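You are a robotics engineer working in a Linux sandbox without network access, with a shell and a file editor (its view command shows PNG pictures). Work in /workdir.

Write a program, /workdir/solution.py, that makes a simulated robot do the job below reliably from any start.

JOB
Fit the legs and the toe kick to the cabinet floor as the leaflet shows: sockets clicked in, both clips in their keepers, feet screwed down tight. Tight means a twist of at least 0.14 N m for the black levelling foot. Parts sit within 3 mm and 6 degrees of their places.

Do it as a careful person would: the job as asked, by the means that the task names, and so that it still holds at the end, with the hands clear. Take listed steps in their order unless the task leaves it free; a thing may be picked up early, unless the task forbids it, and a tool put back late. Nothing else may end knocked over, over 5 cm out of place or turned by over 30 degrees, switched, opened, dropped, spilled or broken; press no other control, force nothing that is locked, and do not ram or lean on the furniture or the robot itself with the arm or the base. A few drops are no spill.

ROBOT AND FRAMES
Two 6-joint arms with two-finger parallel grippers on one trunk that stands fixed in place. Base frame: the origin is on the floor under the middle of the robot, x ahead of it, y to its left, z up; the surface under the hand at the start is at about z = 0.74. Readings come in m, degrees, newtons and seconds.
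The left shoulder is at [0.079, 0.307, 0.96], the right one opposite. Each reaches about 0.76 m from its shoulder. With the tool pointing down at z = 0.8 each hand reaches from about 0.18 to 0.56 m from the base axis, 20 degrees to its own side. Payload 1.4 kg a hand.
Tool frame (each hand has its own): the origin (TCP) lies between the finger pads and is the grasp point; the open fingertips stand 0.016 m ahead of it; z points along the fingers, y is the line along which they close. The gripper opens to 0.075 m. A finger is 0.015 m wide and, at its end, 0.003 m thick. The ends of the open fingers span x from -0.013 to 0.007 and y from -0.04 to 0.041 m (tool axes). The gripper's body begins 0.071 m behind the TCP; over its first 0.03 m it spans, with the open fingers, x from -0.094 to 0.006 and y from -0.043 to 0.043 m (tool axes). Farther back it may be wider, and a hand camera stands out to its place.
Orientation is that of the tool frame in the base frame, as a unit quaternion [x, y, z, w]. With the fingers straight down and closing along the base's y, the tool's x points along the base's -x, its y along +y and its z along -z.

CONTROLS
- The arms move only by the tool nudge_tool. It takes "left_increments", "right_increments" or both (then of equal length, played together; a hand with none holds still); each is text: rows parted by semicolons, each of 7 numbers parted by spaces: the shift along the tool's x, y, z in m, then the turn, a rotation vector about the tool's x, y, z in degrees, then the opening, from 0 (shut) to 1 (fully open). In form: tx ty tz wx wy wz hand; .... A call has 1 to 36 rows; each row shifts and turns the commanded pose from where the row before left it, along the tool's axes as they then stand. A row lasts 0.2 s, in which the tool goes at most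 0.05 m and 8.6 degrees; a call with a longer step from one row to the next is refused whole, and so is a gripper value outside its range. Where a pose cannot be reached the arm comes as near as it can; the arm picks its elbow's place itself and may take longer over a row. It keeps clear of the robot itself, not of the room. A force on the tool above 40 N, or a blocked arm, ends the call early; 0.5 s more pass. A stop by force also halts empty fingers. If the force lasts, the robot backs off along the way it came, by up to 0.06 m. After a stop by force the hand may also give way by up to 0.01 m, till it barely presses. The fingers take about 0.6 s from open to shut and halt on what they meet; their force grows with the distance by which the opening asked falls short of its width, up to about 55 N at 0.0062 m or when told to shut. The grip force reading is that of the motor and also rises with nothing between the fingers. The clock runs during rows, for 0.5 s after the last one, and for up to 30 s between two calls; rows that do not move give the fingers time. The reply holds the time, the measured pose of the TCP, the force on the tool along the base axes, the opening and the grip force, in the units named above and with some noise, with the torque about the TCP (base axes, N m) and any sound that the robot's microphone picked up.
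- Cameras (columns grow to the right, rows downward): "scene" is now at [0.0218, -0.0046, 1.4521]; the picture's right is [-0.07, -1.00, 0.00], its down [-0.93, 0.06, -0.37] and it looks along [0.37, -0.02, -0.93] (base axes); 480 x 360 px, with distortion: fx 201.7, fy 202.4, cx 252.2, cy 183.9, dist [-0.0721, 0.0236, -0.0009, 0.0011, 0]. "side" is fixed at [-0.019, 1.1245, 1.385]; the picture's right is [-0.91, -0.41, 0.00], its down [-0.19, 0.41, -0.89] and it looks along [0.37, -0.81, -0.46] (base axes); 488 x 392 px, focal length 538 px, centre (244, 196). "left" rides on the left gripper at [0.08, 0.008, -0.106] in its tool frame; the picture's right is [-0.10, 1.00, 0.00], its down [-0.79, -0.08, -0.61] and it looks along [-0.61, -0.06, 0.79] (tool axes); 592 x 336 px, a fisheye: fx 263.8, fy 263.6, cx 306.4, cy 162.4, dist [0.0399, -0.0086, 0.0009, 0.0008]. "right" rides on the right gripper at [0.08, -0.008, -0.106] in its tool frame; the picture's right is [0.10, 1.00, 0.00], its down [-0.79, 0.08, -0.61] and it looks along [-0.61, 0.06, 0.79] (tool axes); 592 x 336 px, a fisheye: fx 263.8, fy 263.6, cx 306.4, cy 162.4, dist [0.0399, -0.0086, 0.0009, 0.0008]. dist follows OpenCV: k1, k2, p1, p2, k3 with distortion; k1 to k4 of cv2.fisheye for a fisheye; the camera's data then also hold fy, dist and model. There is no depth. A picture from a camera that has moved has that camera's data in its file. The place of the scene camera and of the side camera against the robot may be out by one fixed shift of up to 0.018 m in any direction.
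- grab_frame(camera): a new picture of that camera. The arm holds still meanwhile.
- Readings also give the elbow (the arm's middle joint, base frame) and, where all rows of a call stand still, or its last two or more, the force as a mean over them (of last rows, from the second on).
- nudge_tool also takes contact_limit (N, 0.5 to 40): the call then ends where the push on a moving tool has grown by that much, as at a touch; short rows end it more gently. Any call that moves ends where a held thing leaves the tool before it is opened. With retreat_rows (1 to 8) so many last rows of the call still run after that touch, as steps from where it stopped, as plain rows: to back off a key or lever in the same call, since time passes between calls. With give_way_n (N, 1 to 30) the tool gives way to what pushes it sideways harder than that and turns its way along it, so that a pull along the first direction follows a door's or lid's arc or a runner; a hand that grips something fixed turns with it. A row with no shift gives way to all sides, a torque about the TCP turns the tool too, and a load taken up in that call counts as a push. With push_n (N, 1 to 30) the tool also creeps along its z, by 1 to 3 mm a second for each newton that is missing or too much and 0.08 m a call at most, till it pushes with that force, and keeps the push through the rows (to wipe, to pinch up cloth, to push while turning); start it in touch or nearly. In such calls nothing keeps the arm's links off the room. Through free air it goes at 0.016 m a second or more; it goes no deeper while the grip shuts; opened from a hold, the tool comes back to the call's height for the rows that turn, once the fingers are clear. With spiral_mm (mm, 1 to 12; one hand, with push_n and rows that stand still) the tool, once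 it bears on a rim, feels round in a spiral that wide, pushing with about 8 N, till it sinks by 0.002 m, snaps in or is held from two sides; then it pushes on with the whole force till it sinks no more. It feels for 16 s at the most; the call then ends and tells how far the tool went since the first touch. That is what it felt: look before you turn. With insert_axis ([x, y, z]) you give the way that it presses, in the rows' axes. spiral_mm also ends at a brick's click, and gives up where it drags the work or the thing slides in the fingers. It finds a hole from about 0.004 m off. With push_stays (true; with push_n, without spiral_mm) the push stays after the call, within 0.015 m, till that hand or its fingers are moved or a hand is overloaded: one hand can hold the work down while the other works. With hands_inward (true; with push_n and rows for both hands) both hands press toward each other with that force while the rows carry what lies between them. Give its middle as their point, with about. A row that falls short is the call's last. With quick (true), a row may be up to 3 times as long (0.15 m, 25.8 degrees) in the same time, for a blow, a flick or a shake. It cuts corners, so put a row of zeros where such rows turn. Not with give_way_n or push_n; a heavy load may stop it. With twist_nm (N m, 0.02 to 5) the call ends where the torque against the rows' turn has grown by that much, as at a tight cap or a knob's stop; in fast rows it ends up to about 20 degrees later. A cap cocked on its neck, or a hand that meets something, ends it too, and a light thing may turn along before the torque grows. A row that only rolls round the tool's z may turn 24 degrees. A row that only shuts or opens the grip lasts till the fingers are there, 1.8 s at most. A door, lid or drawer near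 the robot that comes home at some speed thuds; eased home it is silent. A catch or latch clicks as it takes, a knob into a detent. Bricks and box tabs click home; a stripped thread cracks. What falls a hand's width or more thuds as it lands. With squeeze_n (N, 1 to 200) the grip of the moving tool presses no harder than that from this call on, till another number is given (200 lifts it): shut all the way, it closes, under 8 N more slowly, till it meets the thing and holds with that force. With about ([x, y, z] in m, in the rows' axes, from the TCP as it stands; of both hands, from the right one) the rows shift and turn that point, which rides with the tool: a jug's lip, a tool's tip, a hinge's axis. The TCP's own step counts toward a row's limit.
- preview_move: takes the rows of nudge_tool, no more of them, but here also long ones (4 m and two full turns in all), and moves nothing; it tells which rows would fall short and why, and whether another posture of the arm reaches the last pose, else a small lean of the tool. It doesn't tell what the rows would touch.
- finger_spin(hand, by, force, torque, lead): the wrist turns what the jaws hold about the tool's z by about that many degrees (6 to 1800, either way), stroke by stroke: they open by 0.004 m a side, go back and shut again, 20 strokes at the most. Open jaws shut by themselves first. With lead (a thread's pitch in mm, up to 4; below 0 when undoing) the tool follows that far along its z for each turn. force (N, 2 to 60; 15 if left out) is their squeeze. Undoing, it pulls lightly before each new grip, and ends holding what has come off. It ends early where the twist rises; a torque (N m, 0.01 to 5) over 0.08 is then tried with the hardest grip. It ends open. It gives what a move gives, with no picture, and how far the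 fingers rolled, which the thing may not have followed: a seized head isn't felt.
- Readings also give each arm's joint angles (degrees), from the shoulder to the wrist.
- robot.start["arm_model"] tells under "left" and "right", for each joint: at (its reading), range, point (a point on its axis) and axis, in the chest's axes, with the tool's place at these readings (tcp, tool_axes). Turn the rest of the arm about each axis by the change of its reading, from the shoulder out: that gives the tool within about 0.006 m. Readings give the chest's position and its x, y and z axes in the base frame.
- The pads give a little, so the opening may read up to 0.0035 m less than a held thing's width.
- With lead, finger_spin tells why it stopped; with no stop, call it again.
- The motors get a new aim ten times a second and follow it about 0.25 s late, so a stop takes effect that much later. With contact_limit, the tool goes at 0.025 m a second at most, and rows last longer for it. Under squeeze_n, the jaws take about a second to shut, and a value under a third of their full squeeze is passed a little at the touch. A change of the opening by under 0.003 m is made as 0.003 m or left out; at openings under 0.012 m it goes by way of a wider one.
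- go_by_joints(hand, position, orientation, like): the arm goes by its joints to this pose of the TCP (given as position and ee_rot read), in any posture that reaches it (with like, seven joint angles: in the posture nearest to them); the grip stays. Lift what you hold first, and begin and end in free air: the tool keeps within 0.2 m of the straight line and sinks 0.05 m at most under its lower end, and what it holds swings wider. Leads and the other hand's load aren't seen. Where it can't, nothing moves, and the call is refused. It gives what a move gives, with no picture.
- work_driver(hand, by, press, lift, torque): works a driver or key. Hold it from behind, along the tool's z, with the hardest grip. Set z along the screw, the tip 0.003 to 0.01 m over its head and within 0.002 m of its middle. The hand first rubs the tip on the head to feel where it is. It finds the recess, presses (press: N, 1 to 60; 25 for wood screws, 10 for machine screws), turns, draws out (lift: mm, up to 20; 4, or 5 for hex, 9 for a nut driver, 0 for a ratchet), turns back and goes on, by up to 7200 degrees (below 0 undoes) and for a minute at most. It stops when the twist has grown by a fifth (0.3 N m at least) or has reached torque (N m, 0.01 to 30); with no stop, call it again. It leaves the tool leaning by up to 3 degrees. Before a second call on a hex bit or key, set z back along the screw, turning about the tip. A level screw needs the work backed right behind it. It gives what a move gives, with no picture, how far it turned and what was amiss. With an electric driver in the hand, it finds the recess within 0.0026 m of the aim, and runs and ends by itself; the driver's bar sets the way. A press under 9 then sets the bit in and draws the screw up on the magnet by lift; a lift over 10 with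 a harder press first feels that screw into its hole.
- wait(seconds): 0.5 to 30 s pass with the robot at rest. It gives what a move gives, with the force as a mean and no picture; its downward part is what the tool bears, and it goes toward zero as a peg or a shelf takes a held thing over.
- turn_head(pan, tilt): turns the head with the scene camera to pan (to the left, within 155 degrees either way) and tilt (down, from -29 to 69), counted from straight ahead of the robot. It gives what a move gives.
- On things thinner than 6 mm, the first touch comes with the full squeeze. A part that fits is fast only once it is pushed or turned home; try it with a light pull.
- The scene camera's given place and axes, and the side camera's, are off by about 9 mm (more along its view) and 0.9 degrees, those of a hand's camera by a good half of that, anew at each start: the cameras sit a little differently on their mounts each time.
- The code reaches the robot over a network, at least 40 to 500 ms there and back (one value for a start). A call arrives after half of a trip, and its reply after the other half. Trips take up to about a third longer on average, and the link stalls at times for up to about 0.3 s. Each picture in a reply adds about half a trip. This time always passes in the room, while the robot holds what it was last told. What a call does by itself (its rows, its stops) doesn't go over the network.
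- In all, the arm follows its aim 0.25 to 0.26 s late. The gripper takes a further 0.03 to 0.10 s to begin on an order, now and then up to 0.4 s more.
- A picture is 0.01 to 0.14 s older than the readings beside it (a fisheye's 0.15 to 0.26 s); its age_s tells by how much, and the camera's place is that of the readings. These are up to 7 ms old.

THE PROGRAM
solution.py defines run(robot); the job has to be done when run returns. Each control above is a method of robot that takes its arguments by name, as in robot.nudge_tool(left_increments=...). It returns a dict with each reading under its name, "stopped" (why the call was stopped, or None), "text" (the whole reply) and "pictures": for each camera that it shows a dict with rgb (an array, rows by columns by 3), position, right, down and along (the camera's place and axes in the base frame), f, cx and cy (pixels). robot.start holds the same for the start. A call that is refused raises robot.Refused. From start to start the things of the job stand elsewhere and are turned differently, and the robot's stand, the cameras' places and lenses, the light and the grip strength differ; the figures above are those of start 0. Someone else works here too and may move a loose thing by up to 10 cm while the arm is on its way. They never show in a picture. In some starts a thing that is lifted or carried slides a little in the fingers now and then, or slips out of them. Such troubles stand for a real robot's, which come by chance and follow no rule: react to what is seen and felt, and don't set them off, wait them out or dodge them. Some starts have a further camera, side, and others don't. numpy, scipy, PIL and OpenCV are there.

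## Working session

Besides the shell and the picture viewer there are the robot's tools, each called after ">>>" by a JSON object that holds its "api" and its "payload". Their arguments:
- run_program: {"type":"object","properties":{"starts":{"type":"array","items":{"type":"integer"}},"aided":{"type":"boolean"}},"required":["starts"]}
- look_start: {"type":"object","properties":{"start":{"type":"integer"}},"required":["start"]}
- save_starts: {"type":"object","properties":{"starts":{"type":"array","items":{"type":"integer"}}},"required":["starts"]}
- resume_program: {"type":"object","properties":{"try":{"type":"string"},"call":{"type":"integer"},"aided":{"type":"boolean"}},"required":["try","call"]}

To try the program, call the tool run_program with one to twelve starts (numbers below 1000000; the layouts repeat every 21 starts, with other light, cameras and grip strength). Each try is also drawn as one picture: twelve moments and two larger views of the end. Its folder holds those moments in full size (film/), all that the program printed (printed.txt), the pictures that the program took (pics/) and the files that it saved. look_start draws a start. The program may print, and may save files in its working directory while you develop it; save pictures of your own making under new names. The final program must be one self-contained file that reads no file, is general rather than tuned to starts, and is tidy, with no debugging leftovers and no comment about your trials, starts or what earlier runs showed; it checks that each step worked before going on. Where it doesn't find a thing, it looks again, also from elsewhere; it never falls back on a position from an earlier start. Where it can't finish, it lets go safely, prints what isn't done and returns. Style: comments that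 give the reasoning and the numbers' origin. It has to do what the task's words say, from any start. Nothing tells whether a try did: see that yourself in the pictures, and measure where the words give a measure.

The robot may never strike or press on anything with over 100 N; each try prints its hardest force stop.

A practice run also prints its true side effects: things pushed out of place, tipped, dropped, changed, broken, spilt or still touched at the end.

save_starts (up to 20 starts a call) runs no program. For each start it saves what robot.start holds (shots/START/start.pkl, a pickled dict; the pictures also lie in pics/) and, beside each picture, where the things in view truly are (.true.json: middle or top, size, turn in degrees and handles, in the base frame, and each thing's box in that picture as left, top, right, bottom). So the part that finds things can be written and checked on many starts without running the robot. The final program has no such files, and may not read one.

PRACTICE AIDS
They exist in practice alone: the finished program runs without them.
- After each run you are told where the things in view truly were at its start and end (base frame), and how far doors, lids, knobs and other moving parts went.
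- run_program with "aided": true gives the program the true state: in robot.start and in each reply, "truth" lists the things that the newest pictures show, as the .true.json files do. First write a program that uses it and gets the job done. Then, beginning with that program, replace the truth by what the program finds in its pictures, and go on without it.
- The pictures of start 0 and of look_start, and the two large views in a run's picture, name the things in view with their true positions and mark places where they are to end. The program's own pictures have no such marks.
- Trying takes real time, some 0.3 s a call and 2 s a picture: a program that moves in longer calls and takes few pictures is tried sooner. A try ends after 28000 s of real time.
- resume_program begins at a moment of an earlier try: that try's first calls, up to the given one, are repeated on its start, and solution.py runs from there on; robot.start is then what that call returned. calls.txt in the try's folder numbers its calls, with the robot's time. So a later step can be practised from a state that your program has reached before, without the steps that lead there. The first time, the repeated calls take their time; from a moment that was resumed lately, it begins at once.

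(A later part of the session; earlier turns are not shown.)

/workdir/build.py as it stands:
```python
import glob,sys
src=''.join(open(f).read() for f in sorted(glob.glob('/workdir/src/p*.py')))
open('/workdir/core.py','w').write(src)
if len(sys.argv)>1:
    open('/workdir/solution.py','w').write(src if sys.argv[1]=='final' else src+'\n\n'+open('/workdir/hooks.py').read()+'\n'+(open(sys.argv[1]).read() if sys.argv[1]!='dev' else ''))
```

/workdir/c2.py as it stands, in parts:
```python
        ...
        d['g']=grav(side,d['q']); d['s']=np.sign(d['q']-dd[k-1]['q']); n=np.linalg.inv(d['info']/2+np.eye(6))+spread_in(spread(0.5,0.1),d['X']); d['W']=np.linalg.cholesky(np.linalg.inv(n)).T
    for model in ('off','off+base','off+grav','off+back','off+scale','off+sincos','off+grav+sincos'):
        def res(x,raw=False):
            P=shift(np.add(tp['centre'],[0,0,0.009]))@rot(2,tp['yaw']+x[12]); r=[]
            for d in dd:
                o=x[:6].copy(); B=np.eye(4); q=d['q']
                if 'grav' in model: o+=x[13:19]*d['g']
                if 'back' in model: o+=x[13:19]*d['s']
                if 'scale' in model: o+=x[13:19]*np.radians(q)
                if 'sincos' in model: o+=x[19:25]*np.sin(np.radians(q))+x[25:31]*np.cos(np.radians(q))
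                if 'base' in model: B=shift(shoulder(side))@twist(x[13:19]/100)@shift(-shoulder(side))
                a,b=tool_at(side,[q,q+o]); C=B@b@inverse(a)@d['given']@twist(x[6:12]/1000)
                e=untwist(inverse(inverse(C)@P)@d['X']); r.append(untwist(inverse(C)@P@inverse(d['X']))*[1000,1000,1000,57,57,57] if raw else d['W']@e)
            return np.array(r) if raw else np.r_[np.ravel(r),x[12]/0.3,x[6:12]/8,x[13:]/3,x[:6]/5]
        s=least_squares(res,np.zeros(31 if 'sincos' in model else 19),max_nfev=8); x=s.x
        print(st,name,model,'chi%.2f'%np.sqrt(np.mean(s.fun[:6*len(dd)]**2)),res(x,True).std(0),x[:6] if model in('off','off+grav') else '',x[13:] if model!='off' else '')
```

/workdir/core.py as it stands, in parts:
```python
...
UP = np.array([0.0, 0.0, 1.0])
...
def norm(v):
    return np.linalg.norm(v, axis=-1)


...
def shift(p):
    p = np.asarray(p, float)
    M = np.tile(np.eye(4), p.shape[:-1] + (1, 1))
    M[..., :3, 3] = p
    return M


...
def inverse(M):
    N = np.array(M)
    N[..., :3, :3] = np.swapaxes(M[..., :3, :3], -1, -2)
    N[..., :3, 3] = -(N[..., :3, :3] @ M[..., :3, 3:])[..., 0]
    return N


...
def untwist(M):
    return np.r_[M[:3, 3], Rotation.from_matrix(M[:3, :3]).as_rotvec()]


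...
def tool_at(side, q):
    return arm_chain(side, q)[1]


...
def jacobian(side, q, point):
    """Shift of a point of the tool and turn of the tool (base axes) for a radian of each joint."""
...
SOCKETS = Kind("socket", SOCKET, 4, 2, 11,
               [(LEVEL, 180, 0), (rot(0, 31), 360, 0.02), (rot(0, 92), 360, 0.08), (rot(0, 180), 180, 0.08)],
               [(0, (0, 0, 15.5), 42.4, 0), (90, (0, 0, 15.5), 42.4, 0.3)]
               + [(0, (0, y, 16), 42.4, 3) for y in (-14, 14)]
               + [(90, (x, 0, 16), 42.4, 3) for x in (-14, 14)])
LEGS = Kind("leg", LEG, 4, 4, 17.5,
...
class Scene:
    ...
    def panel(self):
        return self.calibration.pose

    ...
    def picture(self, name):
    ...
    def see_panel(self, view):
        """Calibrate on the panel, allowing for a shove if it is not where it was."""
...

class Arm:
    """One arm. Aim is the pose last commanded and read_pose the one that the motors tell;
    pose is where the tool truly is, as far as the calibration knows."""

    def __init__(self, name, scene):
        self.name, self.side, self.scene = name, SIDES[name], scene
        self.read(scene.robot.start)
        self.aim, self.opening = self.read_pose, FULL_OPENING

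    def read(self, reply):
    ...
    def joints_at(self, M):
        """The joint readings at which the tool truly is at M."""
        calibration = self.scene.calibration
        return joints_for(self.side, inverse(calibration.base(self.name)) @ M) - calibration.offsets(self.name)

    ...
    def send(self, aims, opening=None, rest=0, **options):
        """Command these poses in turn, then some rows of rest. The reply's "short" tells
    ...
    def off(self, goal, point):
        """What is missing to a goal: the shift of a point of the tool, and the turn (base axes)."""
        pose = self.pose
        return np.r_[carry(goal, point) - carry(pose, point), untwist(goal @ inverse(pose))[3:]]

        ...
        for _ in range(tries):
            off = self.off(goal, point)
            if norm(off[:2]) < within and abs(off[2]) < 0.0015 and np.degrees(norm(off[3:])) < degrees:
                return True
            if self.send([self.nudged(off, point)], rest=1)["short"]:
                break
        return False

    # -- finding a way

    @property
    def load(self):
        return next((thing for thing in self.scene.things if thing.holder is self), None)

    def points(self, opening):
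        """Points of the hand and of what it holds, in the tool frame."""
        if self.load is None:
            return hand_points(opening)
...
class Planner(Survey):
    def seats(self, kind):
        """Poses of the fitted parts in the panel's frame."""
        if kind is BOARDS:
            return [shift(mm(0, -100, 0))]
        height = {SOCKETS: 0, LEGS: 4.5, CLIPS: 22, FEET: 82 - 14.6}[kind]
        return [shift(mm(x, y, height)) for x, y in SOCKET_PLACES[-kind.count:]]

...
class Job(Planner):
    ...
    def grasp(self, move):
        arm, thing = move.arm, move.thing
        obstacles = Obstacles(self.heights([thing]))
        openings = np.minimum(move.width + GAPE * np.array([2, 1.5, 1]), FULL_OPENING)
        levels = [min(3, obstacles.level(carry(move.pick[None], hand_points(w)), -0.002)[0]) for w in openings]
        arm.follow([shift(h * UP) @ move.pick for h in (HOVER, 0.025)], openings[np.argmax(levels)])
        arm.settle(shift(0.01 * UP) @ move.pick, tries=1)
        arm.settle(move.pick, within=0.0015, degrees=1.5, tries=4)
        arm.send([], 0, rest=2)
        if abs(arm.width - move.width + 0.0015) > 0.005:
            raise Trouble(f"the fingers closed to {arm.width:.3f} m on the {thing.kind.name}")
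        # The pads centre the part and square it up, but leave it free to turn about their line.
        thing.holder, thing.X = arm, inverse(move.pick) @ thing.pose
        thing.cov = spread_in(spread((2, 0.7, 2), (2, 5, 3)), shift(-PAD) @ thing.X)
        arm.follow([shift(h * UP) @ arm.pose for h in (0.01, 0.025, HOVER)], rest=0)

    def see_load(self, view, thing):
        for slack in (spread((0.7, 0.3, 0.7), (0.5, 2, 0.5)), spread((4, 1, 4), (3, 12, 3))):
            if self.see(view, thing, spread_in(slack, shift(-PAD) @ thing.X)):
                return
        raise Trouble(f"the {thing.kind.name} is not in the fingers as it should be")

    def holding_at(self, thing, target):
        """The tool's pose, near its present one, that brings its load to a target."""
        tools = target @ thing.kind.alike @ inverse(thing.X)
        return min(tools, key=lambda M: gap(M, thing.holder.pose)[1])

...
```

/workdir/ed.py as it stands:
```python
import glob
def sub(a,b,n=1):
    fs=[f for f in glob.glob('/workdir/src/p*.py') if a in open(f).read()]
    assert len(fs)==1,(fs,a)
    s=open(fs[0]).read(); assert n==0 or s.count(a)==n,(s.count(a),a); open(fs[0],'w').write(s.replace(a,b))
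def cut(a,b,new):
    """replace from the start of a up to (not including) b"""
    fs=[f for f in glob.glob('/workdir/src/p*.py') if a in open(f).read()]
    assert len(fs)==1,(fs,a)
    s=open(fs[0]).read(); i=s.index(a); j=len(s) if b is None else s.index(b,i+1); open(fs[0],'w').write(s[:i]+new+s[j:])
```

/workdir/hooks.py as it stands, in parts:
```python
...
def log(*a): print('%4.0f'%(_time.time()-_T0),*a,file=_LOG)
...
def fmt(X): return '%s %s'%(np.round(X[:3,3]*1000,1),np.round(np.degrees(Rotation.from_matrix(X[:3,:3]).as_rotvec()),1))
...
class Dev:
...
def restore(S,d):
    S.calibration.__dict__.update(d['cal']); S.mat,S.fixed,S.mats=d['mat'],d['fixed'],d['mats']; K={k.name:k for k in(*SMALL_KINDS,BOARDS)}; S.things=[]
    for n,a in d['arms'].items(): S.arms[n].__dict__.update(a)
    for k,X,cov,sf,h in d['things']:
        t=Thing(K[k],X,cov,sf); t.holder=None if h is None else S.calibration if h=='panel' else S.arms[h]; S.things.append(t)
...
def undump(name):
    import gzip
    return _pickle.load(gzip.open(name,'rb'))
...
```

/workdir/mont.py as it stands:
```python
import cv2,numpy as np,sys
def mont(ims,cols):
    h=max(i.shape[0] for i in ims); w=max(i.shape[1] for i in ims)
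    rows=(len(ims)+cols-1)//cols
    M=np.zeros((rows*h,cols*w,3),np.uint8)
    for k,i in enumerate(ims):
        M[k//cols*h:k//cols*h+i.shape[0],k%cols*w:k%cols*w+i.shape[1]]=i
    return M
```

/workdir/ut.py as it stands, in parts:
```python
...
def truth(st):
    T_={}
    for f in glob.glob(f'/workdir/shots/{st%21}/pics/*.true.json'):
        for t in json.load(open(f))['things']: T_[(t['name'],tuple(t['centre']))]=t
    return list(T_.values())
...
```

```bash
cd /workdir; cat > lg.sh <<'EOF'
#!/bin/bash
# lg.sh run [from-pattern] : log without the loose-thing chatter
awk -v p="${2:-CHECKPOINT}" '$0~p{f=1} f' /workdir/runs/$1*/log.txt | grep -vE "${X:-  add |learn|see True.* d0\.[2-9]}" | sed 's/  */ /g; s/\[ /[/g' | cut -c1-${W:-260}
EOF
chmod +x lg.sh; ./lg.sh 012_start8 | head -50; ./lg.sh 012_start3 | head -90
```

```text
 55 CHECKPOINT 30
 56 plan socket [382 -236 754] right c1.6 g8 w0.0 lean0 room27 roll-9 -> lean0 room31 roll-29 [364 -89 758] final 0.1s
 60 picture 14 right call 33
 62 plan socket [381 -238 757] right c0.7 g8 w0.0 lean0 room27 roll-9 -> lean0 room32 roll-29 [364 -89 758] final 0.1s
 63 settle False 1 [0.4 -0.6 -1. ] [-0.1 0.1 0.1]
 63 settle True 1 [0.7 0.5 -0.9] [-0.1 -0.2 0.3]
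 65 width 0.0412
 67 picture 15 right call 40
 67 see True q0.66 s0.66 n196 c0.90 [0.7 -0.1 -0.3] [1.3 -0.1 0. ] socket [2 -2 -2] y-0 t1/1 d0.16
 71 settle True 4 [0.7 -0.5 -0.3] [0.3 -0. -0. ]
 71 picture 16 right call 45
 72 see True q0.64 s0.62 n189 c0.91 [-0.8 -0.5 -0.8] [-1.7 0.4 -0.2] socket [3 -1 -3] y-1 t2/2 d0.16
 78 settle False 8 [-0.6 -0.1 -0.5] [0.1 0.2 -0. ]
 78 CHECKPOINT 53
 79 down off [-0.5 0.3 -12.4] [0.1 0.2 0.1] F [-0.1 0.5 0.7] w41.2 aim-read [0.4 1. -0.8]
 79 down off [-0.2 0.6 -8.9] [0.1 0. 0.1] F [-1.5 -1.8 0.1] w41.2 aim-read [0.6 1.2 -0.3]
 80 down off [-0. 0. -7.7] [0.2 0. -0. ] F [-2.7 -1.3 3. ] w41.2 aim-read [0.8 0.6 -2.1]
 81 down off [0.6 -0.3 -7. ] [0.3 -0.3 -0.2] F [-1.7 -2. 8.2] w41.2 aim-read [1.3 0.2 -4.4]
 82 down off [0.6 0.1 -6.7] [0.2 -0.2 -0.2] F [1.4 -0.5 12.6] w41.2 aim-read [1.3 0.6 -7. ]
 96 call 59 nudge_tool {'push_n': 25, 'spiral_mm': 4, 'insert_axis': [np.float64(-0.016362794298729527), np.float64(-0.05648254938697039), np.float64(0.9982694929614379)]} the right tool went since the first touch: [-0.0001, 0.0002, -0.0001]
 96 push off [0.9 -0.2 -7. ] [0.5 -2.1 -1.2] F [0.2 -1.9 9.7] w41.2 aim-read [0.8 0.3 -7.3]
 97 picture 17 right call 60
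 98 see True q0.69 s0.68 n202 c0.90 [0.3 -0.5 0.6] [0.1 0. 0. ] socket [2 -3 -2] y-1 t2/2 d0.16
 98 in seat [-0.3 -1. 8.7] [0.5 -3.5 -178.9]
 101 picture 18 right call 63
 101 see False q0.38 s0.35 n118 c0.73 [0. 0. 0.] [0. 0. 0.] socket [-3 -7 1] y-0 t3/24 d0.16
 101 let go [4.2 -0.9 9.2] [2. -3.6 -178.4]
 101 plan socket [493 -411 755] right c2.2 g9 w0.0 lean8 room27 roll-70 -> lean7 room20 roll-23 [489 -84 758] final 0.1s
 104 picture 19 right call 65
 105 plan socket [493 -415 756] right c1.3 g9 w0.0 lean7 room26 roll-69 -> lean7 room20 roll-23 [489 -84 758] final 0.1s
 106 settle False 1 [-2.6 -0.2 0.6] [-0.5 0.4 0.2]
 108 settle False 4 [-0.7 2.1 -0.3] [0.4 0.1 0.2]
 109 Traceback (most recent call last):
 File "solution.py", line 1727, in run
 try: f(Spy(robot))
 ~^^^^^^^^^^^^
 File "solution.py", line 1747, in run
 m=S.approach(kind,seat); S.grasp(m); A,t=m.arm,m.thing; log('width',A.width)
 ~~~~~~~^^^
 File "solution.py", line 1616, in grasp
 raise Trouble(f"the fingers closed to {arm.width:.3f} m on the {thing.kind.name}")
<run_path>.Trouble: the fingers closed to 0.058 m on the socket

 53 CHECKPOINT 28
 53 plan socket [509 -231 755] right c2.8 g10 w0.0 lean15 room29 roll-7 -> lean15 room16 roll-22 [537 -90 758] final 0.1s
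 58 picture 13 right call 31
 61 plan socket [509 -235 758] right c1.9 g10 w0.0 lean15 room29 roll-7 -> lean15 room16 roll-22 [537 -90 758] final 0.1s
 62 settle False 1 [-0.9 0.1 -0.4] [-0. 0.1 -0. ]
 62 settle True 1 [0.6 0.6 -1.1] [0.2 -0.1 0.1]
 64 width 0.0412
 66 picture 14 right call 38
 67 see True q0.70 s0.69 n233 c0.87 [1.5 1.3 -0.6] [2.1 -0.4 0.6] socket [-2 0 -1] y0 t2/1 d0.15
 68 settle True 2 [-0.3 -0.3 0.8] [-0.2 0.1 -0. ]
 69 picture 15 right call 41
 69 see True q0.69 s0.69 n230 c0.86 [-0.1 -0.3 -0. ] [-0.1 0.2 -0.1] socket [-2 0 0] y-0 t0/1 d0.15
 73 settle True 5 [-0.4 -0.3 -0.8] [0. 0. 0.1]
 73 CHECKPOINT 46
 74 down off [-0.6 -0.2 -12.6] [0. 0. 0.1] F [-5.6 -2.6 -0.5] w41.2 aim-read [-1.3 0.2 -3.7]
 75 down off [2.1 1. -10. ] [0.3 -0.4 0.1] F [0.6 0. -0.7] w41.2 aim-read [1.2 1.2 -4.1]
 76 down off [1.9 0.9 -9. ] [0.4 -0.5 0.1] F [-2.4 -0.8 4.5] w41.2 aim-read [1. 1.1 -6.1]
 77 down off [2. 1.6 -8.2] [0.4 -0.6 0.1] F [-7.5 -3.8 8.2] w41.2 aim-read [1. 1.8 -8.3]
 77 down off [2.4 0.7 -7.8] [0.3 -0.7 -0. ] F [-1.8 -0.9 12.6] w41.2 aim-read [1.4 0.9 -10.9]
 93 call 52 nudge_tool {'push_n': 25, 'spiral_mm': 4, 'insert_axis': [np.float64(0.2829907554434559), np.float64(-0.0231718492210929), np.float64(0.9588426866474067)]} the right tool went since the first touch: [0.0, 0.0003, 0.0001]
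 93 push off [2.5 -0. -8.7] [0.4 -0.4 0.7] F [2.9 0.4 9.2] w41.2 aim-read [1.6 0.1 -11.8]
 94 picture 16 right call 53
 94 see True q0.67 s0.67 n228 c0.85 [0.3 -0.1 -0.2] [0. -0.1 -0.2] socket [-1 3 -2] y-0 t0/1 d0.15
 94 in seat [-0.5 -0.8 9.8] [-0.4 0.2 179.1]
 97 picture 17 right call 56
 98 see True q0.54 s0.48 n174 c0.76 [0.5 -1. -3.3] [11.8 2.5 -0. ] socket [-4 1 -1] y-0 t12/18 d0.18
 98 let go [-0.3 0.9 8. ] [-4.2 18.4 177.8]
 98 plan socket [285 -214 755] right c3.6 g7 w0.0 lean23 room9 roll40 -> lean8 room22 roll-25 [412 -90 758] final 0.1s
 101 picture 18 right call 58
 104 plan socket [285 -215 756] right c2.8 g7 w0.0 lean23 room9 roll40 -> lean8 room22 roll-26 [412 -90 758] final 0.1s
 105 settle False 1 [-0.6 -0.5 0.5] [-0.2 0. 0.4]
 106 settle True 1 [-0.5 -1.1 -0.5] [-0.2 0.1 -0.1]
 107 width 0.0412
 111 picture 19 right call 65
 111 see True q0.70 s0.69 n226 c0.92 [-1.6 -0.1 0.5] [-0.7 0.3 0.1] socket [-1 0 -1] y0 t2/1 d0.15
 112 settle True 2 [0.2 0.4 1.4] [0.2 -0.1 -0.1]
 113 picture 20 right call 68
 113 see True q0.72 s0.72 n230 c0.91 [0.1 -0.1 -0.3] [0.2 -0.1 -0. ] socket [-1 0 -1] y-0 t0/0 d0.15
 119 settle False 8 [0.3 -1.3 -0.6] [-0.3 -0.1 0. ]
 119 CHECKPOINT 76
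 120 down off [0.5 -1.5 -13. ] [-0.3 -0.1 -0.1] F [-2.1 -0.6 0.9] w41.2 aim-read [-1.6 -2. 2.4]
 121 down off [0.9 -1.2 -10.5] [-0.3 -0.4 -0.1] F [-3.5 -1. 1. ] w41.2 aim-read [-1.3 -1.7 1.9]
 122 down off [1. -1.7 -8.8] [-0.3 -0.4 -0.1] F [1. 0. 6.3] w41.2 aim-read [-1.2 -2.2 0.6]
 123 down off [0.8 -1.5 -8.3] [-0.3 -0.3 -0.1] F [4.5 2.3 11.3] w41.2 aim-read [-1.4 -2. -1.9]
 124 down off [0.7 -1.4 -7.6] [-0.3 -0.3 -0.1] F [4.1 1.3 15.4] w41.2 aim-read [-1.5 -1.9 -4.2]
 140 call 82 nudge_tool {'push_n': 25, 'spiral_mm': 4, 'insert_axis': [np.float64(-0.13551965951926714), np.float64(-0.04059824354541978), np.float64(0.9899425258593594)]} the right tool went since the first touch: [-0.0016, -0.0002, 0.0002]
 140 push off [3.1 -2.4 -8.7] [-0.8 0.1 -1.1] F [-1.6 -3.7 6. ] w41.2 aim-read [1.1 -2.7 -5.3]
 141 picture 21 right call 83
 141 see True q0.70 s0.69 n244 c0.91 [-0.4 0.6 0.2] [0. 0.2 0.2] socket [-1 1 -2] y0 t1/1 d0.15
 141 in seat [-1.8 -2.1 9.9] [0.2 0.9 1.3]
 144 picture 22 right call 86
 145 see False q0.38 s0.36 n122 c0.74 [-0. 0. 0.] [0. 0. 0.] socket [-7 3 1] y1 t1/25 d0.15
 145 let go [-4.2 -1.1 9.5] [-0.1 1.1 0.8]
 145 plan leg [382 -330 778] right c3.0 g167 w0.0 lean7 room31 roll5 -> lean7 room12 roll106 [537 -90 762] final 0.1s
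 147 picture 23 right call 88
 148 plan leg [380 -330 780] right c2.1 g167 w0.0 lean7 room31 roll4 -> lean7 room12 roll106 [537 -90 762] final 0.1s
 149 settle False 1 [0.6 -1.4 1.3] [-0.2 -0.2 0.7]
 150 settle True 1 [-0.4 1.2 0.9] [0.3 -0.2 0.1]
 151 width 0.0307
 158 picture 24 right call 95
 158 see True q0.81 s0.80 n95 c0.81 [-2.1 -0.3 1.6] [-0.3 0.6 1.4] leg [-3 0 -3] y-1 t2/1 d0.19
 159 settle True 1 [0.7 -0.6 1.5] [-0.3 -0.1 -0.3]
 160 picture 25 right call 97
 160 see True q0.83 s0.83 n98 c0.81 [-0.3 -0.1 0.1] [-0. 0.1 0.2] leg [-3 0 -2] y-1 t0/0 d0.19
 165 settle True 7 [0.3 -0. -1. ] [-0.2 0.1 0.1]
 165 CHECKPOINT 104
 166 down off [1.7 0.9 -18.5] [-0. -0.2 0.1] F [5.3 2.9 0.3] w30.7 aim-read [1.5 0.6 6.6]
 167 down off [0.5 0.8 -17.4] [-0.1 0. 0.1] F [0.6 0.9 0.5] w30.7 aim-read [0.6 0.5 4.7]
 168 down off [0.3 0.2 -15.3] [-0.2 0.1 0.2] F [1.5 1.3 0. ] w30.7 aim-read [0.4 -0. 3.8]
 168 down off [1.1 0.6 -10.3] [-0.2 -0. 0.2] F [3.4 2.4 -0.4] w30.7 aim-read [1.1 0.4 5.8]
 169 down off [1.2 0.6 -8.2] [-0.2 -0. 0.2] F [2.2 1.6 0.1] w30.7 aim-read [1.2 0.3 4.9]
 190 call 110 nudge_tool {'push_n': 25, 'spiral_mm': 4, 'insert_axis': [np.float64(-0.10095501497768831), np.float64(0.012673582315336787), np.float64(0.9948102659613797)]} the right tool went since the first touch: [0.0001, 0.0002, 0.0001]
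 190 push off [0.1 1.7 2.5] [0.4 0.9 0.8] F [-5.7 -2. 8.3] w30.7 aim-read [1.1 0.7 15.7]
 191 picture 26 right call 111
 191 see True q0.80 s0.80 n67 c0.81 [0.7 -0.5 0. ] [-0.4 -0.5 0.1] leg [-3 0 -4] y-1 t1/1 d0.19
 191 in seat [0.1 -0. -1. ] [0.3 0.6 -90.6]
 193 picture 27 right call 114
 194 let go [-0.2 -0.2 0.6] [-1. 0.2 -90.8]
 194 plan leg [522 -432 779] right c2.0 g121 w0.0 lean8 room18 roll13 -> lean7 room29 roll0 [412 -89 762] final 0.1s
 197 picture 28 right call 116
 198 plan leg [523 -431 780] right c1.2 g121 w0.0 lean8 room18 roll11 -> lean7 room29 roll0 [412 -90 762] final 0.1s
 199 settle False 1 [0.8 -0.5 4.1] [-0.3 -0.2 0.1]
 201 settle False 4 [-1.4 0.2 -2. ] [-0. 0.3 -0. ]
 202 width 0.031
 207 picture 29 right call 126
 207 see True q0.77 s0.76 n94 c0.84 [-1.1 2.2 -2.6] [0.3 0.8 0.4] leg [-2 1 -1] y0 t1/1 d0.18
 212 settle True 4 [-0.6 0.3 -1.3] [0.1 0.1 0.1]
 213 picture 30 right call 131
 213 see True q0.80 s0.80 n89 c0.84 [0.1 -0.1 -0.2] [-0.1 0.1 0.2] leg [-2 1 -1] y0 t0/1 d0.18
 220 settle True 7 [0.1 -0.5 -0.4] [0. -0.1 0.1]
```

```bash
cd /workdir; S=2.6 CROP=170,60,260,200 C=3 python3 rv.py 012_start8 16 17 19 && cp tmp/a.png tmp/b.png; S=2.6 CROP=170,60,260,200 C=3 python3 rv.py 012_start3 15 25 27; python3 -c "
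import cv2,numpy as np
cv2.imwrite('tmp/a.png',np.vstack([cv2.imread('tmp/b.png'),cv2.imread('tmp/a.png')]))"; grep -n -i "sound\|click" runs/012_start*/calls.txt | head; sed -n 58,60p runs/012_start8/calls.txt | cut -c1-300
```

```text
58 126.2 s nudge_tool
59 143.1 s nudge_tool
60 143.3 s grab_frame
```

View /workdir/tmp/a.png

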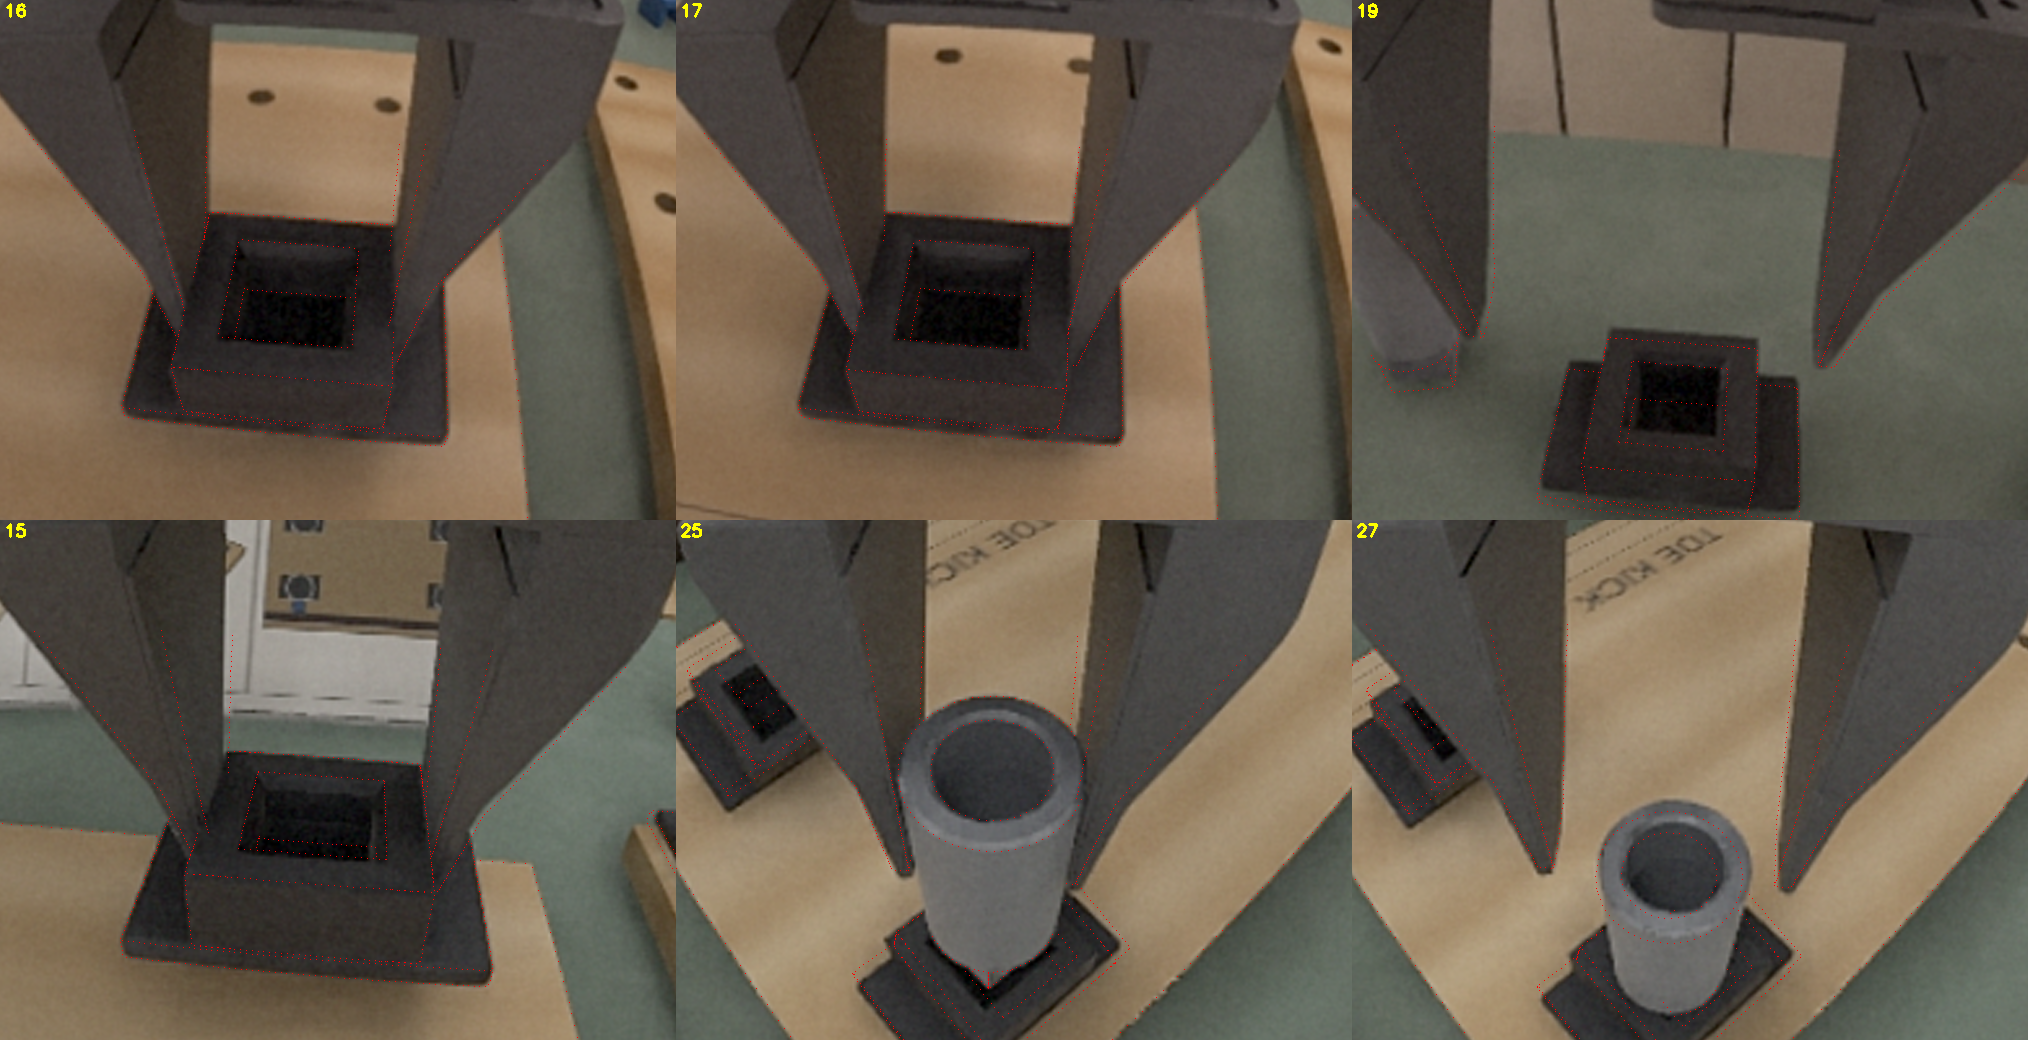

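```bash
cd /workdir; python3 - <<'EOF'
from ed import *
sub("(0, (0, 0, 15.5), 42.4, 0), (90, (0, 0, 15.5), 42.4, 0.3)","(0, (0, 0, 18), 42.4, 0), (90, (0, 0, 17), 42.4, 0.3)")
sub("(0, (0, y, 16), 42.4, 3)","(0, (0, y, 18), 42.4, 3)"); sub("(90, (x, 0, 16), 42.4, 3)","(90, (x, 0, 18), 42.4, 3)")
sub("np.array([2, 1.5, 1])","np.array([1.5, 1])")
sub("""    # -- finding a way
""",'''    def bent(self, pose, point, force, torque=(0, 0, 0)):
        """The aim at which the soft joints, held at a true pose, exert a force at a point of the
        tool and a torque (base axes)."""
        q = self.joints_at(pose)
        return tool_at(self.side, q + np.degrees(jacobian(self.side, q, point).T @ np.r_[force, torque] / STIFFNESS))

    # -- finding a way
''')
sub("class Arm:",'''# N m per radian, from the joints' deflection under known loads.
STIFFNESS = np.array([330, 330, 370, 13.5, 13, 8])


class Arm:''')
EOF
cat >> hooks.py <<'EOF'
def resumed(robot,run,call,cls=None):
    S=(cls or Job)(robot); restore(S,undump(f'/workdir/runs/{run}/cp_{call}.gz')); Dev.scene=S; Dev.calls=call; return S
def stat(A,goal,thing,tag):
    o=A.off(goal,thing.X[:3,3]); log(tag,'off',o[:3]*1000,np.degrees(o[3:]),'F',A.force,'w%.1f'%(A.width*1000),'aim-read',(A.aim-A.read_pose)[:3,3]*1000)
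EOF
cat > e4.py <<'EOF'
@guarded
def run(robot):
    S=resumed(robot,*{8:('012_start8',53),3:('012_start3',46)}[_ST]); A=S.arms['right']; t=A.load
    seat=min(S.seats(SOCKETS),key=lambda X:norm((S.panel@X)[:3,3]-t.middle)); goal=S.holding_at(t,S.panel@seat); pt=t.X[:3,3]
    for F in (0,3,6,9,12,15,18,21,24,27,30,33,33,33):
        h=-A.off(goal,pt)[2]
        r=A.send([A.bent(shift((h-0.002*(F<7))*UP)@goal,pt,-F*UP)],rest=2); stat(A,goal,t,'F%d'%F)
        if r['short']: log(r['text']); break
    v=S.picture(A.name); S.see_panel(v); S.see_load(v,t); log('in seat',fmt(inverse(S.panel@seat)@t.pose)); log(Dev.truth[0],[u for u in Dev.truth if norm(u['centre']-t.middle)<0.03])
    for F in (0,-3,-6,-9,0):
        r=A.send([A.bent(A.pose,pt,-F*UP)],rest=2); stat(A,goal,t,'F%d'%F)
EOF
python3 build.py e4.py
```

```text
(no output)
```

>>> {"api": "resume_program", "payload": {"try": "012_start8", "call": 53, "aided": true}}

```text
start 8: the program ran to its end; ended at 147 s after 20 calls; force stops 0; side effects: plinth socket1 is still touched; picture: runs/013_start8/film.png
truly, at the start (base frame, m): cabinet floor panel middle [0.403, 0.046, 0.749], turned -87.0 degrees; grey cabinet leg middle [0.653, 0.304, 0.779], turned 82.0 degrees; grey cabinet leg middle [0.483, 0.287, 0.779], turned 0.0 degrees; grey cabinet leg middle [0.315, -0.308, 0.779], turned -42.0 degrees; grey cabinet leg middle [0.583, -0.434, 0.779], turned -74.0 degrees; blue toe kick clip middle [0.476, 0.552, 0.75], turned -121.0 degrees; blue toe kick clip middle [0.653, -0.281, 0.75], turned -158.0 degrees; brown toe kick board middle [0.207, 0.035, 0.782], turned 92.0 degrees; black leg socket middle [0.344, -0.399, 0.756], turned -43.0 degrees; black levelling foot middle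 [0.408, 0.413, 0.76], turned -31.0 degrees; black leg socket middle [0.38, -0.235, 0.759], turned -90.0 degrees; black levelling foot middle [0.565, 0.298, 0.755], turned 109.0 degrees; black leg socket middle [0.235, -0.357, 0.756], turned -167.0 degrees; black levelling foot middle [0.293, 0.301, 0.755], turned -144.0 degrees; black leg socket middle [0.493, -0.409, 0.756], turned 3.0 degrees; black levelling foot middle [0.581, 0.148, 0.755], turned 26.0 degrees
truly, at the end (base frame, m): cabinet floor panel middle [0.403, 0.046, 0.749], turned -87.0 degrees; grey cabinet leg middle [0.653, 0.304, 0.779], turned 82.0 degrees; grey cabinet leg middle [0.483, 0.287, 0.779], turned 0.0 degrees; grey cabinet leg middle [0.315, -0.308, 0.779], turned -42.0 degrees; grey cabinet leg middle [0.583, -0.434, 0.779], turned -74.0 degrees; blue toe kick clip middle [0.476, 0.552, 0.75], turned -121.0 degrees; blue toe kick clip middle [0.653, -0.281, 0.75], turned -158.0 degrees; brown toe kick board middle [0.207, 0.035, 0.782], turned 92.0 degrees; black leg socket middle [0.344, -0.399, 0.756], turned -43.0 degrees; black levelling foot middle [0.408, 0.413, 0.76], turned -31.0 degrees; black leg socket middle [0.358, -0.086, 0.779], turned -88.0 degrees; black levelling foot middle [0.565, 0.298, 0.755], turned 109.0 degrees; black leg socket middle [0.235, -0.357, 0.756], turned -167.0 degrees; black levelling foot middle [0.293, 0.301, 0.755], turned -144.0 degrees; black leg socket middle [0.493, -0.409, 0.756], turned 3.0 degrees; black levelling foot middle [0.581, 0.148, 0.755], turned 26.0 degrees
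```

```bash
cd /workdir; ls runs | tail -2; W=400 ./lg.sh 013 F0
```

```text
012_start8
013_start8
 49 F0 off [-0.6 1.1 -11.6] [0.1 -0.1 0.2] F [-0.1 0.5 1.2] w41.2 aim-read [-0.7 1. 0. ]
 50 F3 off [-0.5 2. -8.5] [0.2 -0.1 0.3] F [-0.6 0. 0.3] w41.2 aim-read [0.5 1.1 -0.7]
 51 F6 off [-0.4 2.1 -7.1] [0.3 -0.1 0.3] F [0.3 -1.4 7.9] w41.2 aim-read [1.8 0.5 -4.2]
 52 F9 off [-0.1 1.2 -6.9] [0.4 -0.1 0.1] F [-0.5 -1.2 10.8] w41.2 aim-read [3.3 -1.2 -5.2]
 53 F12 off [-0.7 2.1 -6.6] [0.4 -0.1 0.3] F [-2.2 -2.2 12. ] w41.2 aim-read [3.7 -1. -6.9]
 54 F15 off [-0.7 2.4 -6.3] [0.4 0. 0.3] F [2. 2.5 17.8] w41.2 aim-read [4.9 -1.5 -8.7]
 55 F18 off [-0.1 2.2 -5.8] [0.6 -0.1 0.2] F [-0.6 -1.2 18.6] w41.2 aim-read [6.5 -2.4 -10.3]
 56 F21 off [-0.2 2.7 -5.4] [0.6 -0.1 0.2] F [0.2 0.1 22.6] w41.2 aim-read [7.5 -2.6 -12.1]
 57 F24 off [0.2 2.5 -4.8] [0.7 -0.2 0.1] F [0.9 0.2 26.9] w41.2 aim-read [9. -3.7 -13.7]
 58 F27 off [1.8 4.3 -3.4] [0.9 -0.4 0.2] F [0.8 2. 29.9] w41.2 aim-read [11.6 -2.7 -14.6]
 59 F30 off [2.5 5.3 -0.8] [1. -0.9 0.3] F [1. 0.7 30.2] w41.2 aim-read [13.2 -2.6 -15. ]
 60 F33 off [2.9 5.9 0.6] [1.2 -0.9 0.3] F [-0.7 0.1 36. ] w41.2 aim-read [14.6 -2.9 -18. ]
 61 F33 off [2.9 5.9 0.6] [1.2 -0.9 0.3] F [-0.6 0.8 36. ] w41.2 aim-read [14.5 -2.9 -19.3]
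 62 F33 off [2.9 5.9 0.6] [1.2 -0.9 0.3] F [-0.4 0.5 37.1] w41.2 aim-read [14.5 -2.9 -19.3]
 63 picture 1 right call 68
 64 see True q0.64 s0.64 n189 c0.90 [0.3 -0.4 0.1] [-0.1 -0.3 0.2] socket [4 -6 -10] y-1 t1/0 d0.16
 64 in seat [3.6 0.3 0.2] [-0.8 0.4 180. ]
 64 {'name': 'cabinet floor panel', 'centre': [0.403, 0.046, 0.749], 'size': [0.38, 0.24, 0.018], 'yaw': -87.0, 'tilt': 0, 'foot_top_z': [0.74, 0.758]} [{'name': 'black leg socket', 'centre': [0.361, -0.087, 0.774], 'size': [0.07, 0.044, 0.033], 'yaw': -87.0, 'tilt': 0, 'foot_top_z': [0.758, 0.791]}]
 65 F0 off [-2.9 0.8 -7. ] [0.1 0.1 0.2] F [1.5 0.4 16.5] w41.2 aim-read [-2.7 -2.9 -6.8]
 66 F-3 off [-3.2 0.3 -8.8] [-0.3 -0.3 0.5] F [-3.7 -2.1 1.5] w41.2 aim-read [-1.8 0.3 -0. ]
 67 F-6 off [-2.8 -0.5 -10.8] [-0.7 -0.7 0.6] F [-3.5 -1.3 0.5] w41.2 aim-read [-2.4 0.7 1.8]
 68 F-9 off [1. -2. -13.7] [-1.4 -1.9 0.8] F [-0.8 0.4 -0.4] w41.2 aim-read [-0.9 1. 2.8]
 68 F0 off [-0.1 -1.3 -12.9] [-1.4 -1.8 0.9] F [-0.7 0.3 0.5] w41.2 aim-read [-1. 0.7 0.8]
```

```bash
cd /workdir; python3 - <<'EOF'
s=open('c2.py').read()
s=s.replace("('off','off+base','off+grav','off+back','off+scale','off+sincos','off+grav+sincos')","('base+size','base+size+grav2','base+size+back2')")
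s=s.replace("e=untwist(inverse(inverse(C)@P)@d['X'])","XX=d['X'].copy(); XX[:3,3]*=1+x[19]/100; e=untwist(inverse(inverse(C)@P)@XX)").replace("untwist(inverse(C)@P@inverse(d['X']))","untwist(inverse(C)@P@inverse(XX))")
s=s.replace("o+=x[13:19]*d['g']","o+=x[20:26]*d['g']").replace("o+=x[13:19]*d['s']","o+=x[20:26]*d['s']").replace("31 if 'sincos' in model else 19","26 if '2' in model else 20")
s=s.replace("x[13:] if model!='off' else ''","x[13:19],x[19:],x[6:12]")
open('c3.py','w').write(s)
EOF
python3 c3.py | sed 's/  */ /g'; grep -h "learn panel" runs/012_start8/log.txt | tail -6 | cut -c1-200; python3 - <<'EOF'
import json
for s in (0,3,8): print({k:v for k,v in json.load(open(f'/workdir/shots/{s}/pics/000_left.json')).items() if k in('f','fy','cx','cy','dist')})
EOF
```

```text
0 left base+size chi0.87 [0.66 0.72 0.45 0.12 0.17 0.07] [-0.95 0.39 0.14 -0.08 -1.57 -0.01] [0.6] [ 2.83 6.25 -12.43 -1.74 2.56 1.38]
0 left base+size+grav2 chi0.81 [0.55 0.63 0.49 0.09 0.15 0.07] [-0.97 0.37 0.37 -0.51 -2.19 -0. ] [ 0.53 -0. -0.02 -0.2 -0.62 -2.21 0. ] [ 3.03 3.52 -9.4 -5.19 2.13 1. ]
0 left base+size+back2 chi0.69 [0.44 0.65 0.45 0.09 0.12 0.09] [-1.04 0.46 0.53 -0.04 -1.6 -0. ] [ 0.53 -0.04 -0.06 -0.04 -0.07 -0.15 -0.12] [ 2.67 4.15 -10.23 -3.31 2.91 1.49]
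0 right base+size chi0.97 [0.51 0.71 0.61 0.16 0.13 0.11] [-2.21 0.25 0.57 -0.62 -0.75 -0.04] [1.11] [0.97 2.72 4.98 0.91 1.15 0.33]
0 right base+size+grav2 chi0.94 [0.48 0.67 0.62 0.13 0.13 0.12] [-2.31 0.25 0.78 -0.52 -0.79 -0.05] [ 1.13 -0. 0. 0.01 -0.7 -0.48 0. ] [1.08 1.11 6.66 0.18 1.14 0.21]
0 right base+size+back2 chi0.84 [0.57 0.64 0.55 0.11 0.12 0.11] [-2.3 0.23 0.65 -0.6 -0.75 -0.04] [ 1.02 -0.04 -0.07 -0.03 -0.05 -0.07 -0.08] [0.84 2.26 6.04 0.67 1.3 0.28]
3 left base+size chi0.81 [0.62 0.45 0.53 0.1 0.14 0.09] [-1.7 -0.23 0.2 0.56 -0.93 -0.08] [0.6] [ 2.72 1.37 2.99 -2.37 4.77 2.68]
3 left base+size+grav2 chi0.80 [0.61 0.41 0.53 0.08 0.14 0.08] [-1.68 -0.23 0.28 0.44 -1.18 -0.08] [ 0.49 -0. -0.01 -0.04 -0.15 -0.68 0. ] [ 2.72 0.56 4.19 -2.77 4.86 2.73]
3 left base+size+back2 chi0.63 [0.54 0.4 0.4 0.09 0.09 0.08] [-1.73 -0.17 0.17 0.56 -0.9 -0.09] [ 0.4 -0.09 -0.07 -0.06 -0.05 -0.12 -0.1 ] [ 2.65 0.69 4.12 -3.63 5.1 3.36]
3 right base+size chi0.66 [0.44 0.37 0.3 0.08 0.11 0.1 ] [ 0.22 -0.11 -0.19 0.14 -0.89 0.1 ] [0.04] [ 3.41 -0.19 4. -3.61 1.37 0.58]
3 right base+size+grav2 chi0.65 [0.47 0.34 0.32 0.08 0.11 0.1 ] [ 0.2 -0.11 -0.09 0.26 -1.06 0.1 ] [-0.01 0. 0. -0.03 -0.2 -0.66 0. ] [ 3.31 -0.98 5. -4.62 1.52 0.74]
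3 right base+size+back2 chi0.52 [0.47 0.31 0.34 0.06 0.08 0.07] [ 0.2 -0.11 -0.2 0.2 -0.98 0.1 ] [ 0.13 -0.07 -0.01 0.01 -0.05 -0.12 -0.1 ] [ 3.64 -0.9 3.78 -5.42 1.17 0.56]
14 left base+size chi0.79 [0.73 0.57 0.6 0.12 0.12 0.09] [-0.22 -0.04 -0.07 0.15 -0.69 -0.04] [0.29] [ 0.01 2.99 -0.52 -1.74 5.39 4.33]
14 left base+size+grav2 chi0.71 [0.54 0.44 0.56 0.09 0.12 0.09] [-0.07 -0.03 0. -0.03 -1.26 -0.05] [-0.04 -0. -0.04 -0.14 -0.9 -1.69 0. ] [-0.25 0.51 2.74 -3.55 5.68 4.64]
14 left base+size+back2 chi0.66 [0.59 0.49 0.57 0.08 0.1 0.07] [-0.28 -0.08 -0.09 0.14 -0.76 -0.03] [ 0.15 -0.07 -0.04 -0.03 -0.07 -0.08 -0.12] [ 0.37 2. 0.47 -2.47 4.78 3.76]
14 right base+size chi1.03 [0.52 0.42 0.71 0.11 0.19 0.12] [-0.79 0.13 -0.07 -0.61 -0.51 -0.06] [-0.02] [ 2.27 0.98 7.88 -4.4 -1.56 -3.16]
14 right base+size+grav2 chi0.96 [0.49 0.44 0.58 0.09 0.18 0.13] [-0.84 0.15 0.07 -0.1 -0.9 -0.07] [-0.02 -0. -0.02 -0.09 -1.21 -1.66 0. ] [ 2.2 -1.46 10.59 -7.14 -1.52 -3.02]
14 right base+size+back2 chi0.75 [0.48 0.42 0.64 0.06 0.13 0.09] [-0.84 0.11 -0.03 -0.4 -0.71 -0.06] [-0.15 -0.06 -0.03 -0.05 -0.12 -0.16 -0.15] [ 2.12 -0.69 9.63 -5.06 -1.71 -2.95]
  49   learn panel_in q0.90 s0.89 n132 [-1.9  3.4 -1.4] [0.3 0.2 0.2] off [-0.3  0.4 -0.1 -2.4  0.2 -2.1] panel err [ 0.7 -3.4  0. ] -0.7
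  60   learn panel_in q0.87 s0.86 n389 [-0.8 -0.6 -1.1] [-0.3 -0.   0.1] off [ 0.1  0.4  0.4  0.7 -2.2 -0.7] panel err [ 0.7 -3.2 -0.1] -0.7
  67   learn panel_in q0.87 s0.86 n464 [ 1.  -0.6 -0.3] [-0.2 -0.1 -0.1] off [ 0.2  0.5  0.3  0.7 -2.2 -0.7] panel err [ 0.8 -3.2 -0. ] -0.6
  71   learn panel_in q0.74 s0.73 n508 [-0.3 -0.7  0.9] [-0.   0.1  0.1] off [ 0.1  0.5  0.2  0.9 -2.2 -0.7] panel err [ 0.8 -3.2 -0. ] -0.6
  97   learn panel_in q0.89 s0.86 n496 [-0.4 -0.  -1.6] [ 0.1 -0.1  0.2] off [ 0.1  0.3  0.3  0.9 -2.1 -0.8] panel err [ 0.7 -3.2 -0. ] -0.6
 101   learn panel_in q0.91 s0.90 n471 [-0.4 -0.9  1.1] [-0.1  0.  -0. ] off [ 0.1  0.5  0.4  0.7 -2.2 -0.8] panel err [ 0.7 -3.2 -0. ] -0.6
{'f': 263.8, 'cx': 306.4, 'cy': 162.4, 'fy': 263.6, 'dist': [0.0399, -0.0086, 0.0009, 0.0008]}
{'f': 263.8, 'cx': 306.4, 'cy': 162.4, 'fy': 263.6, 'dist': [0.0399, -0.0086, 0.0009, 0.0008]}
{'f': 263.8, 'cx': 306.4, 'cy': 162.4, 'fy': 263.6, 'dist': [0.0399, -0.0086, 0.0009, 0.0008]}
```

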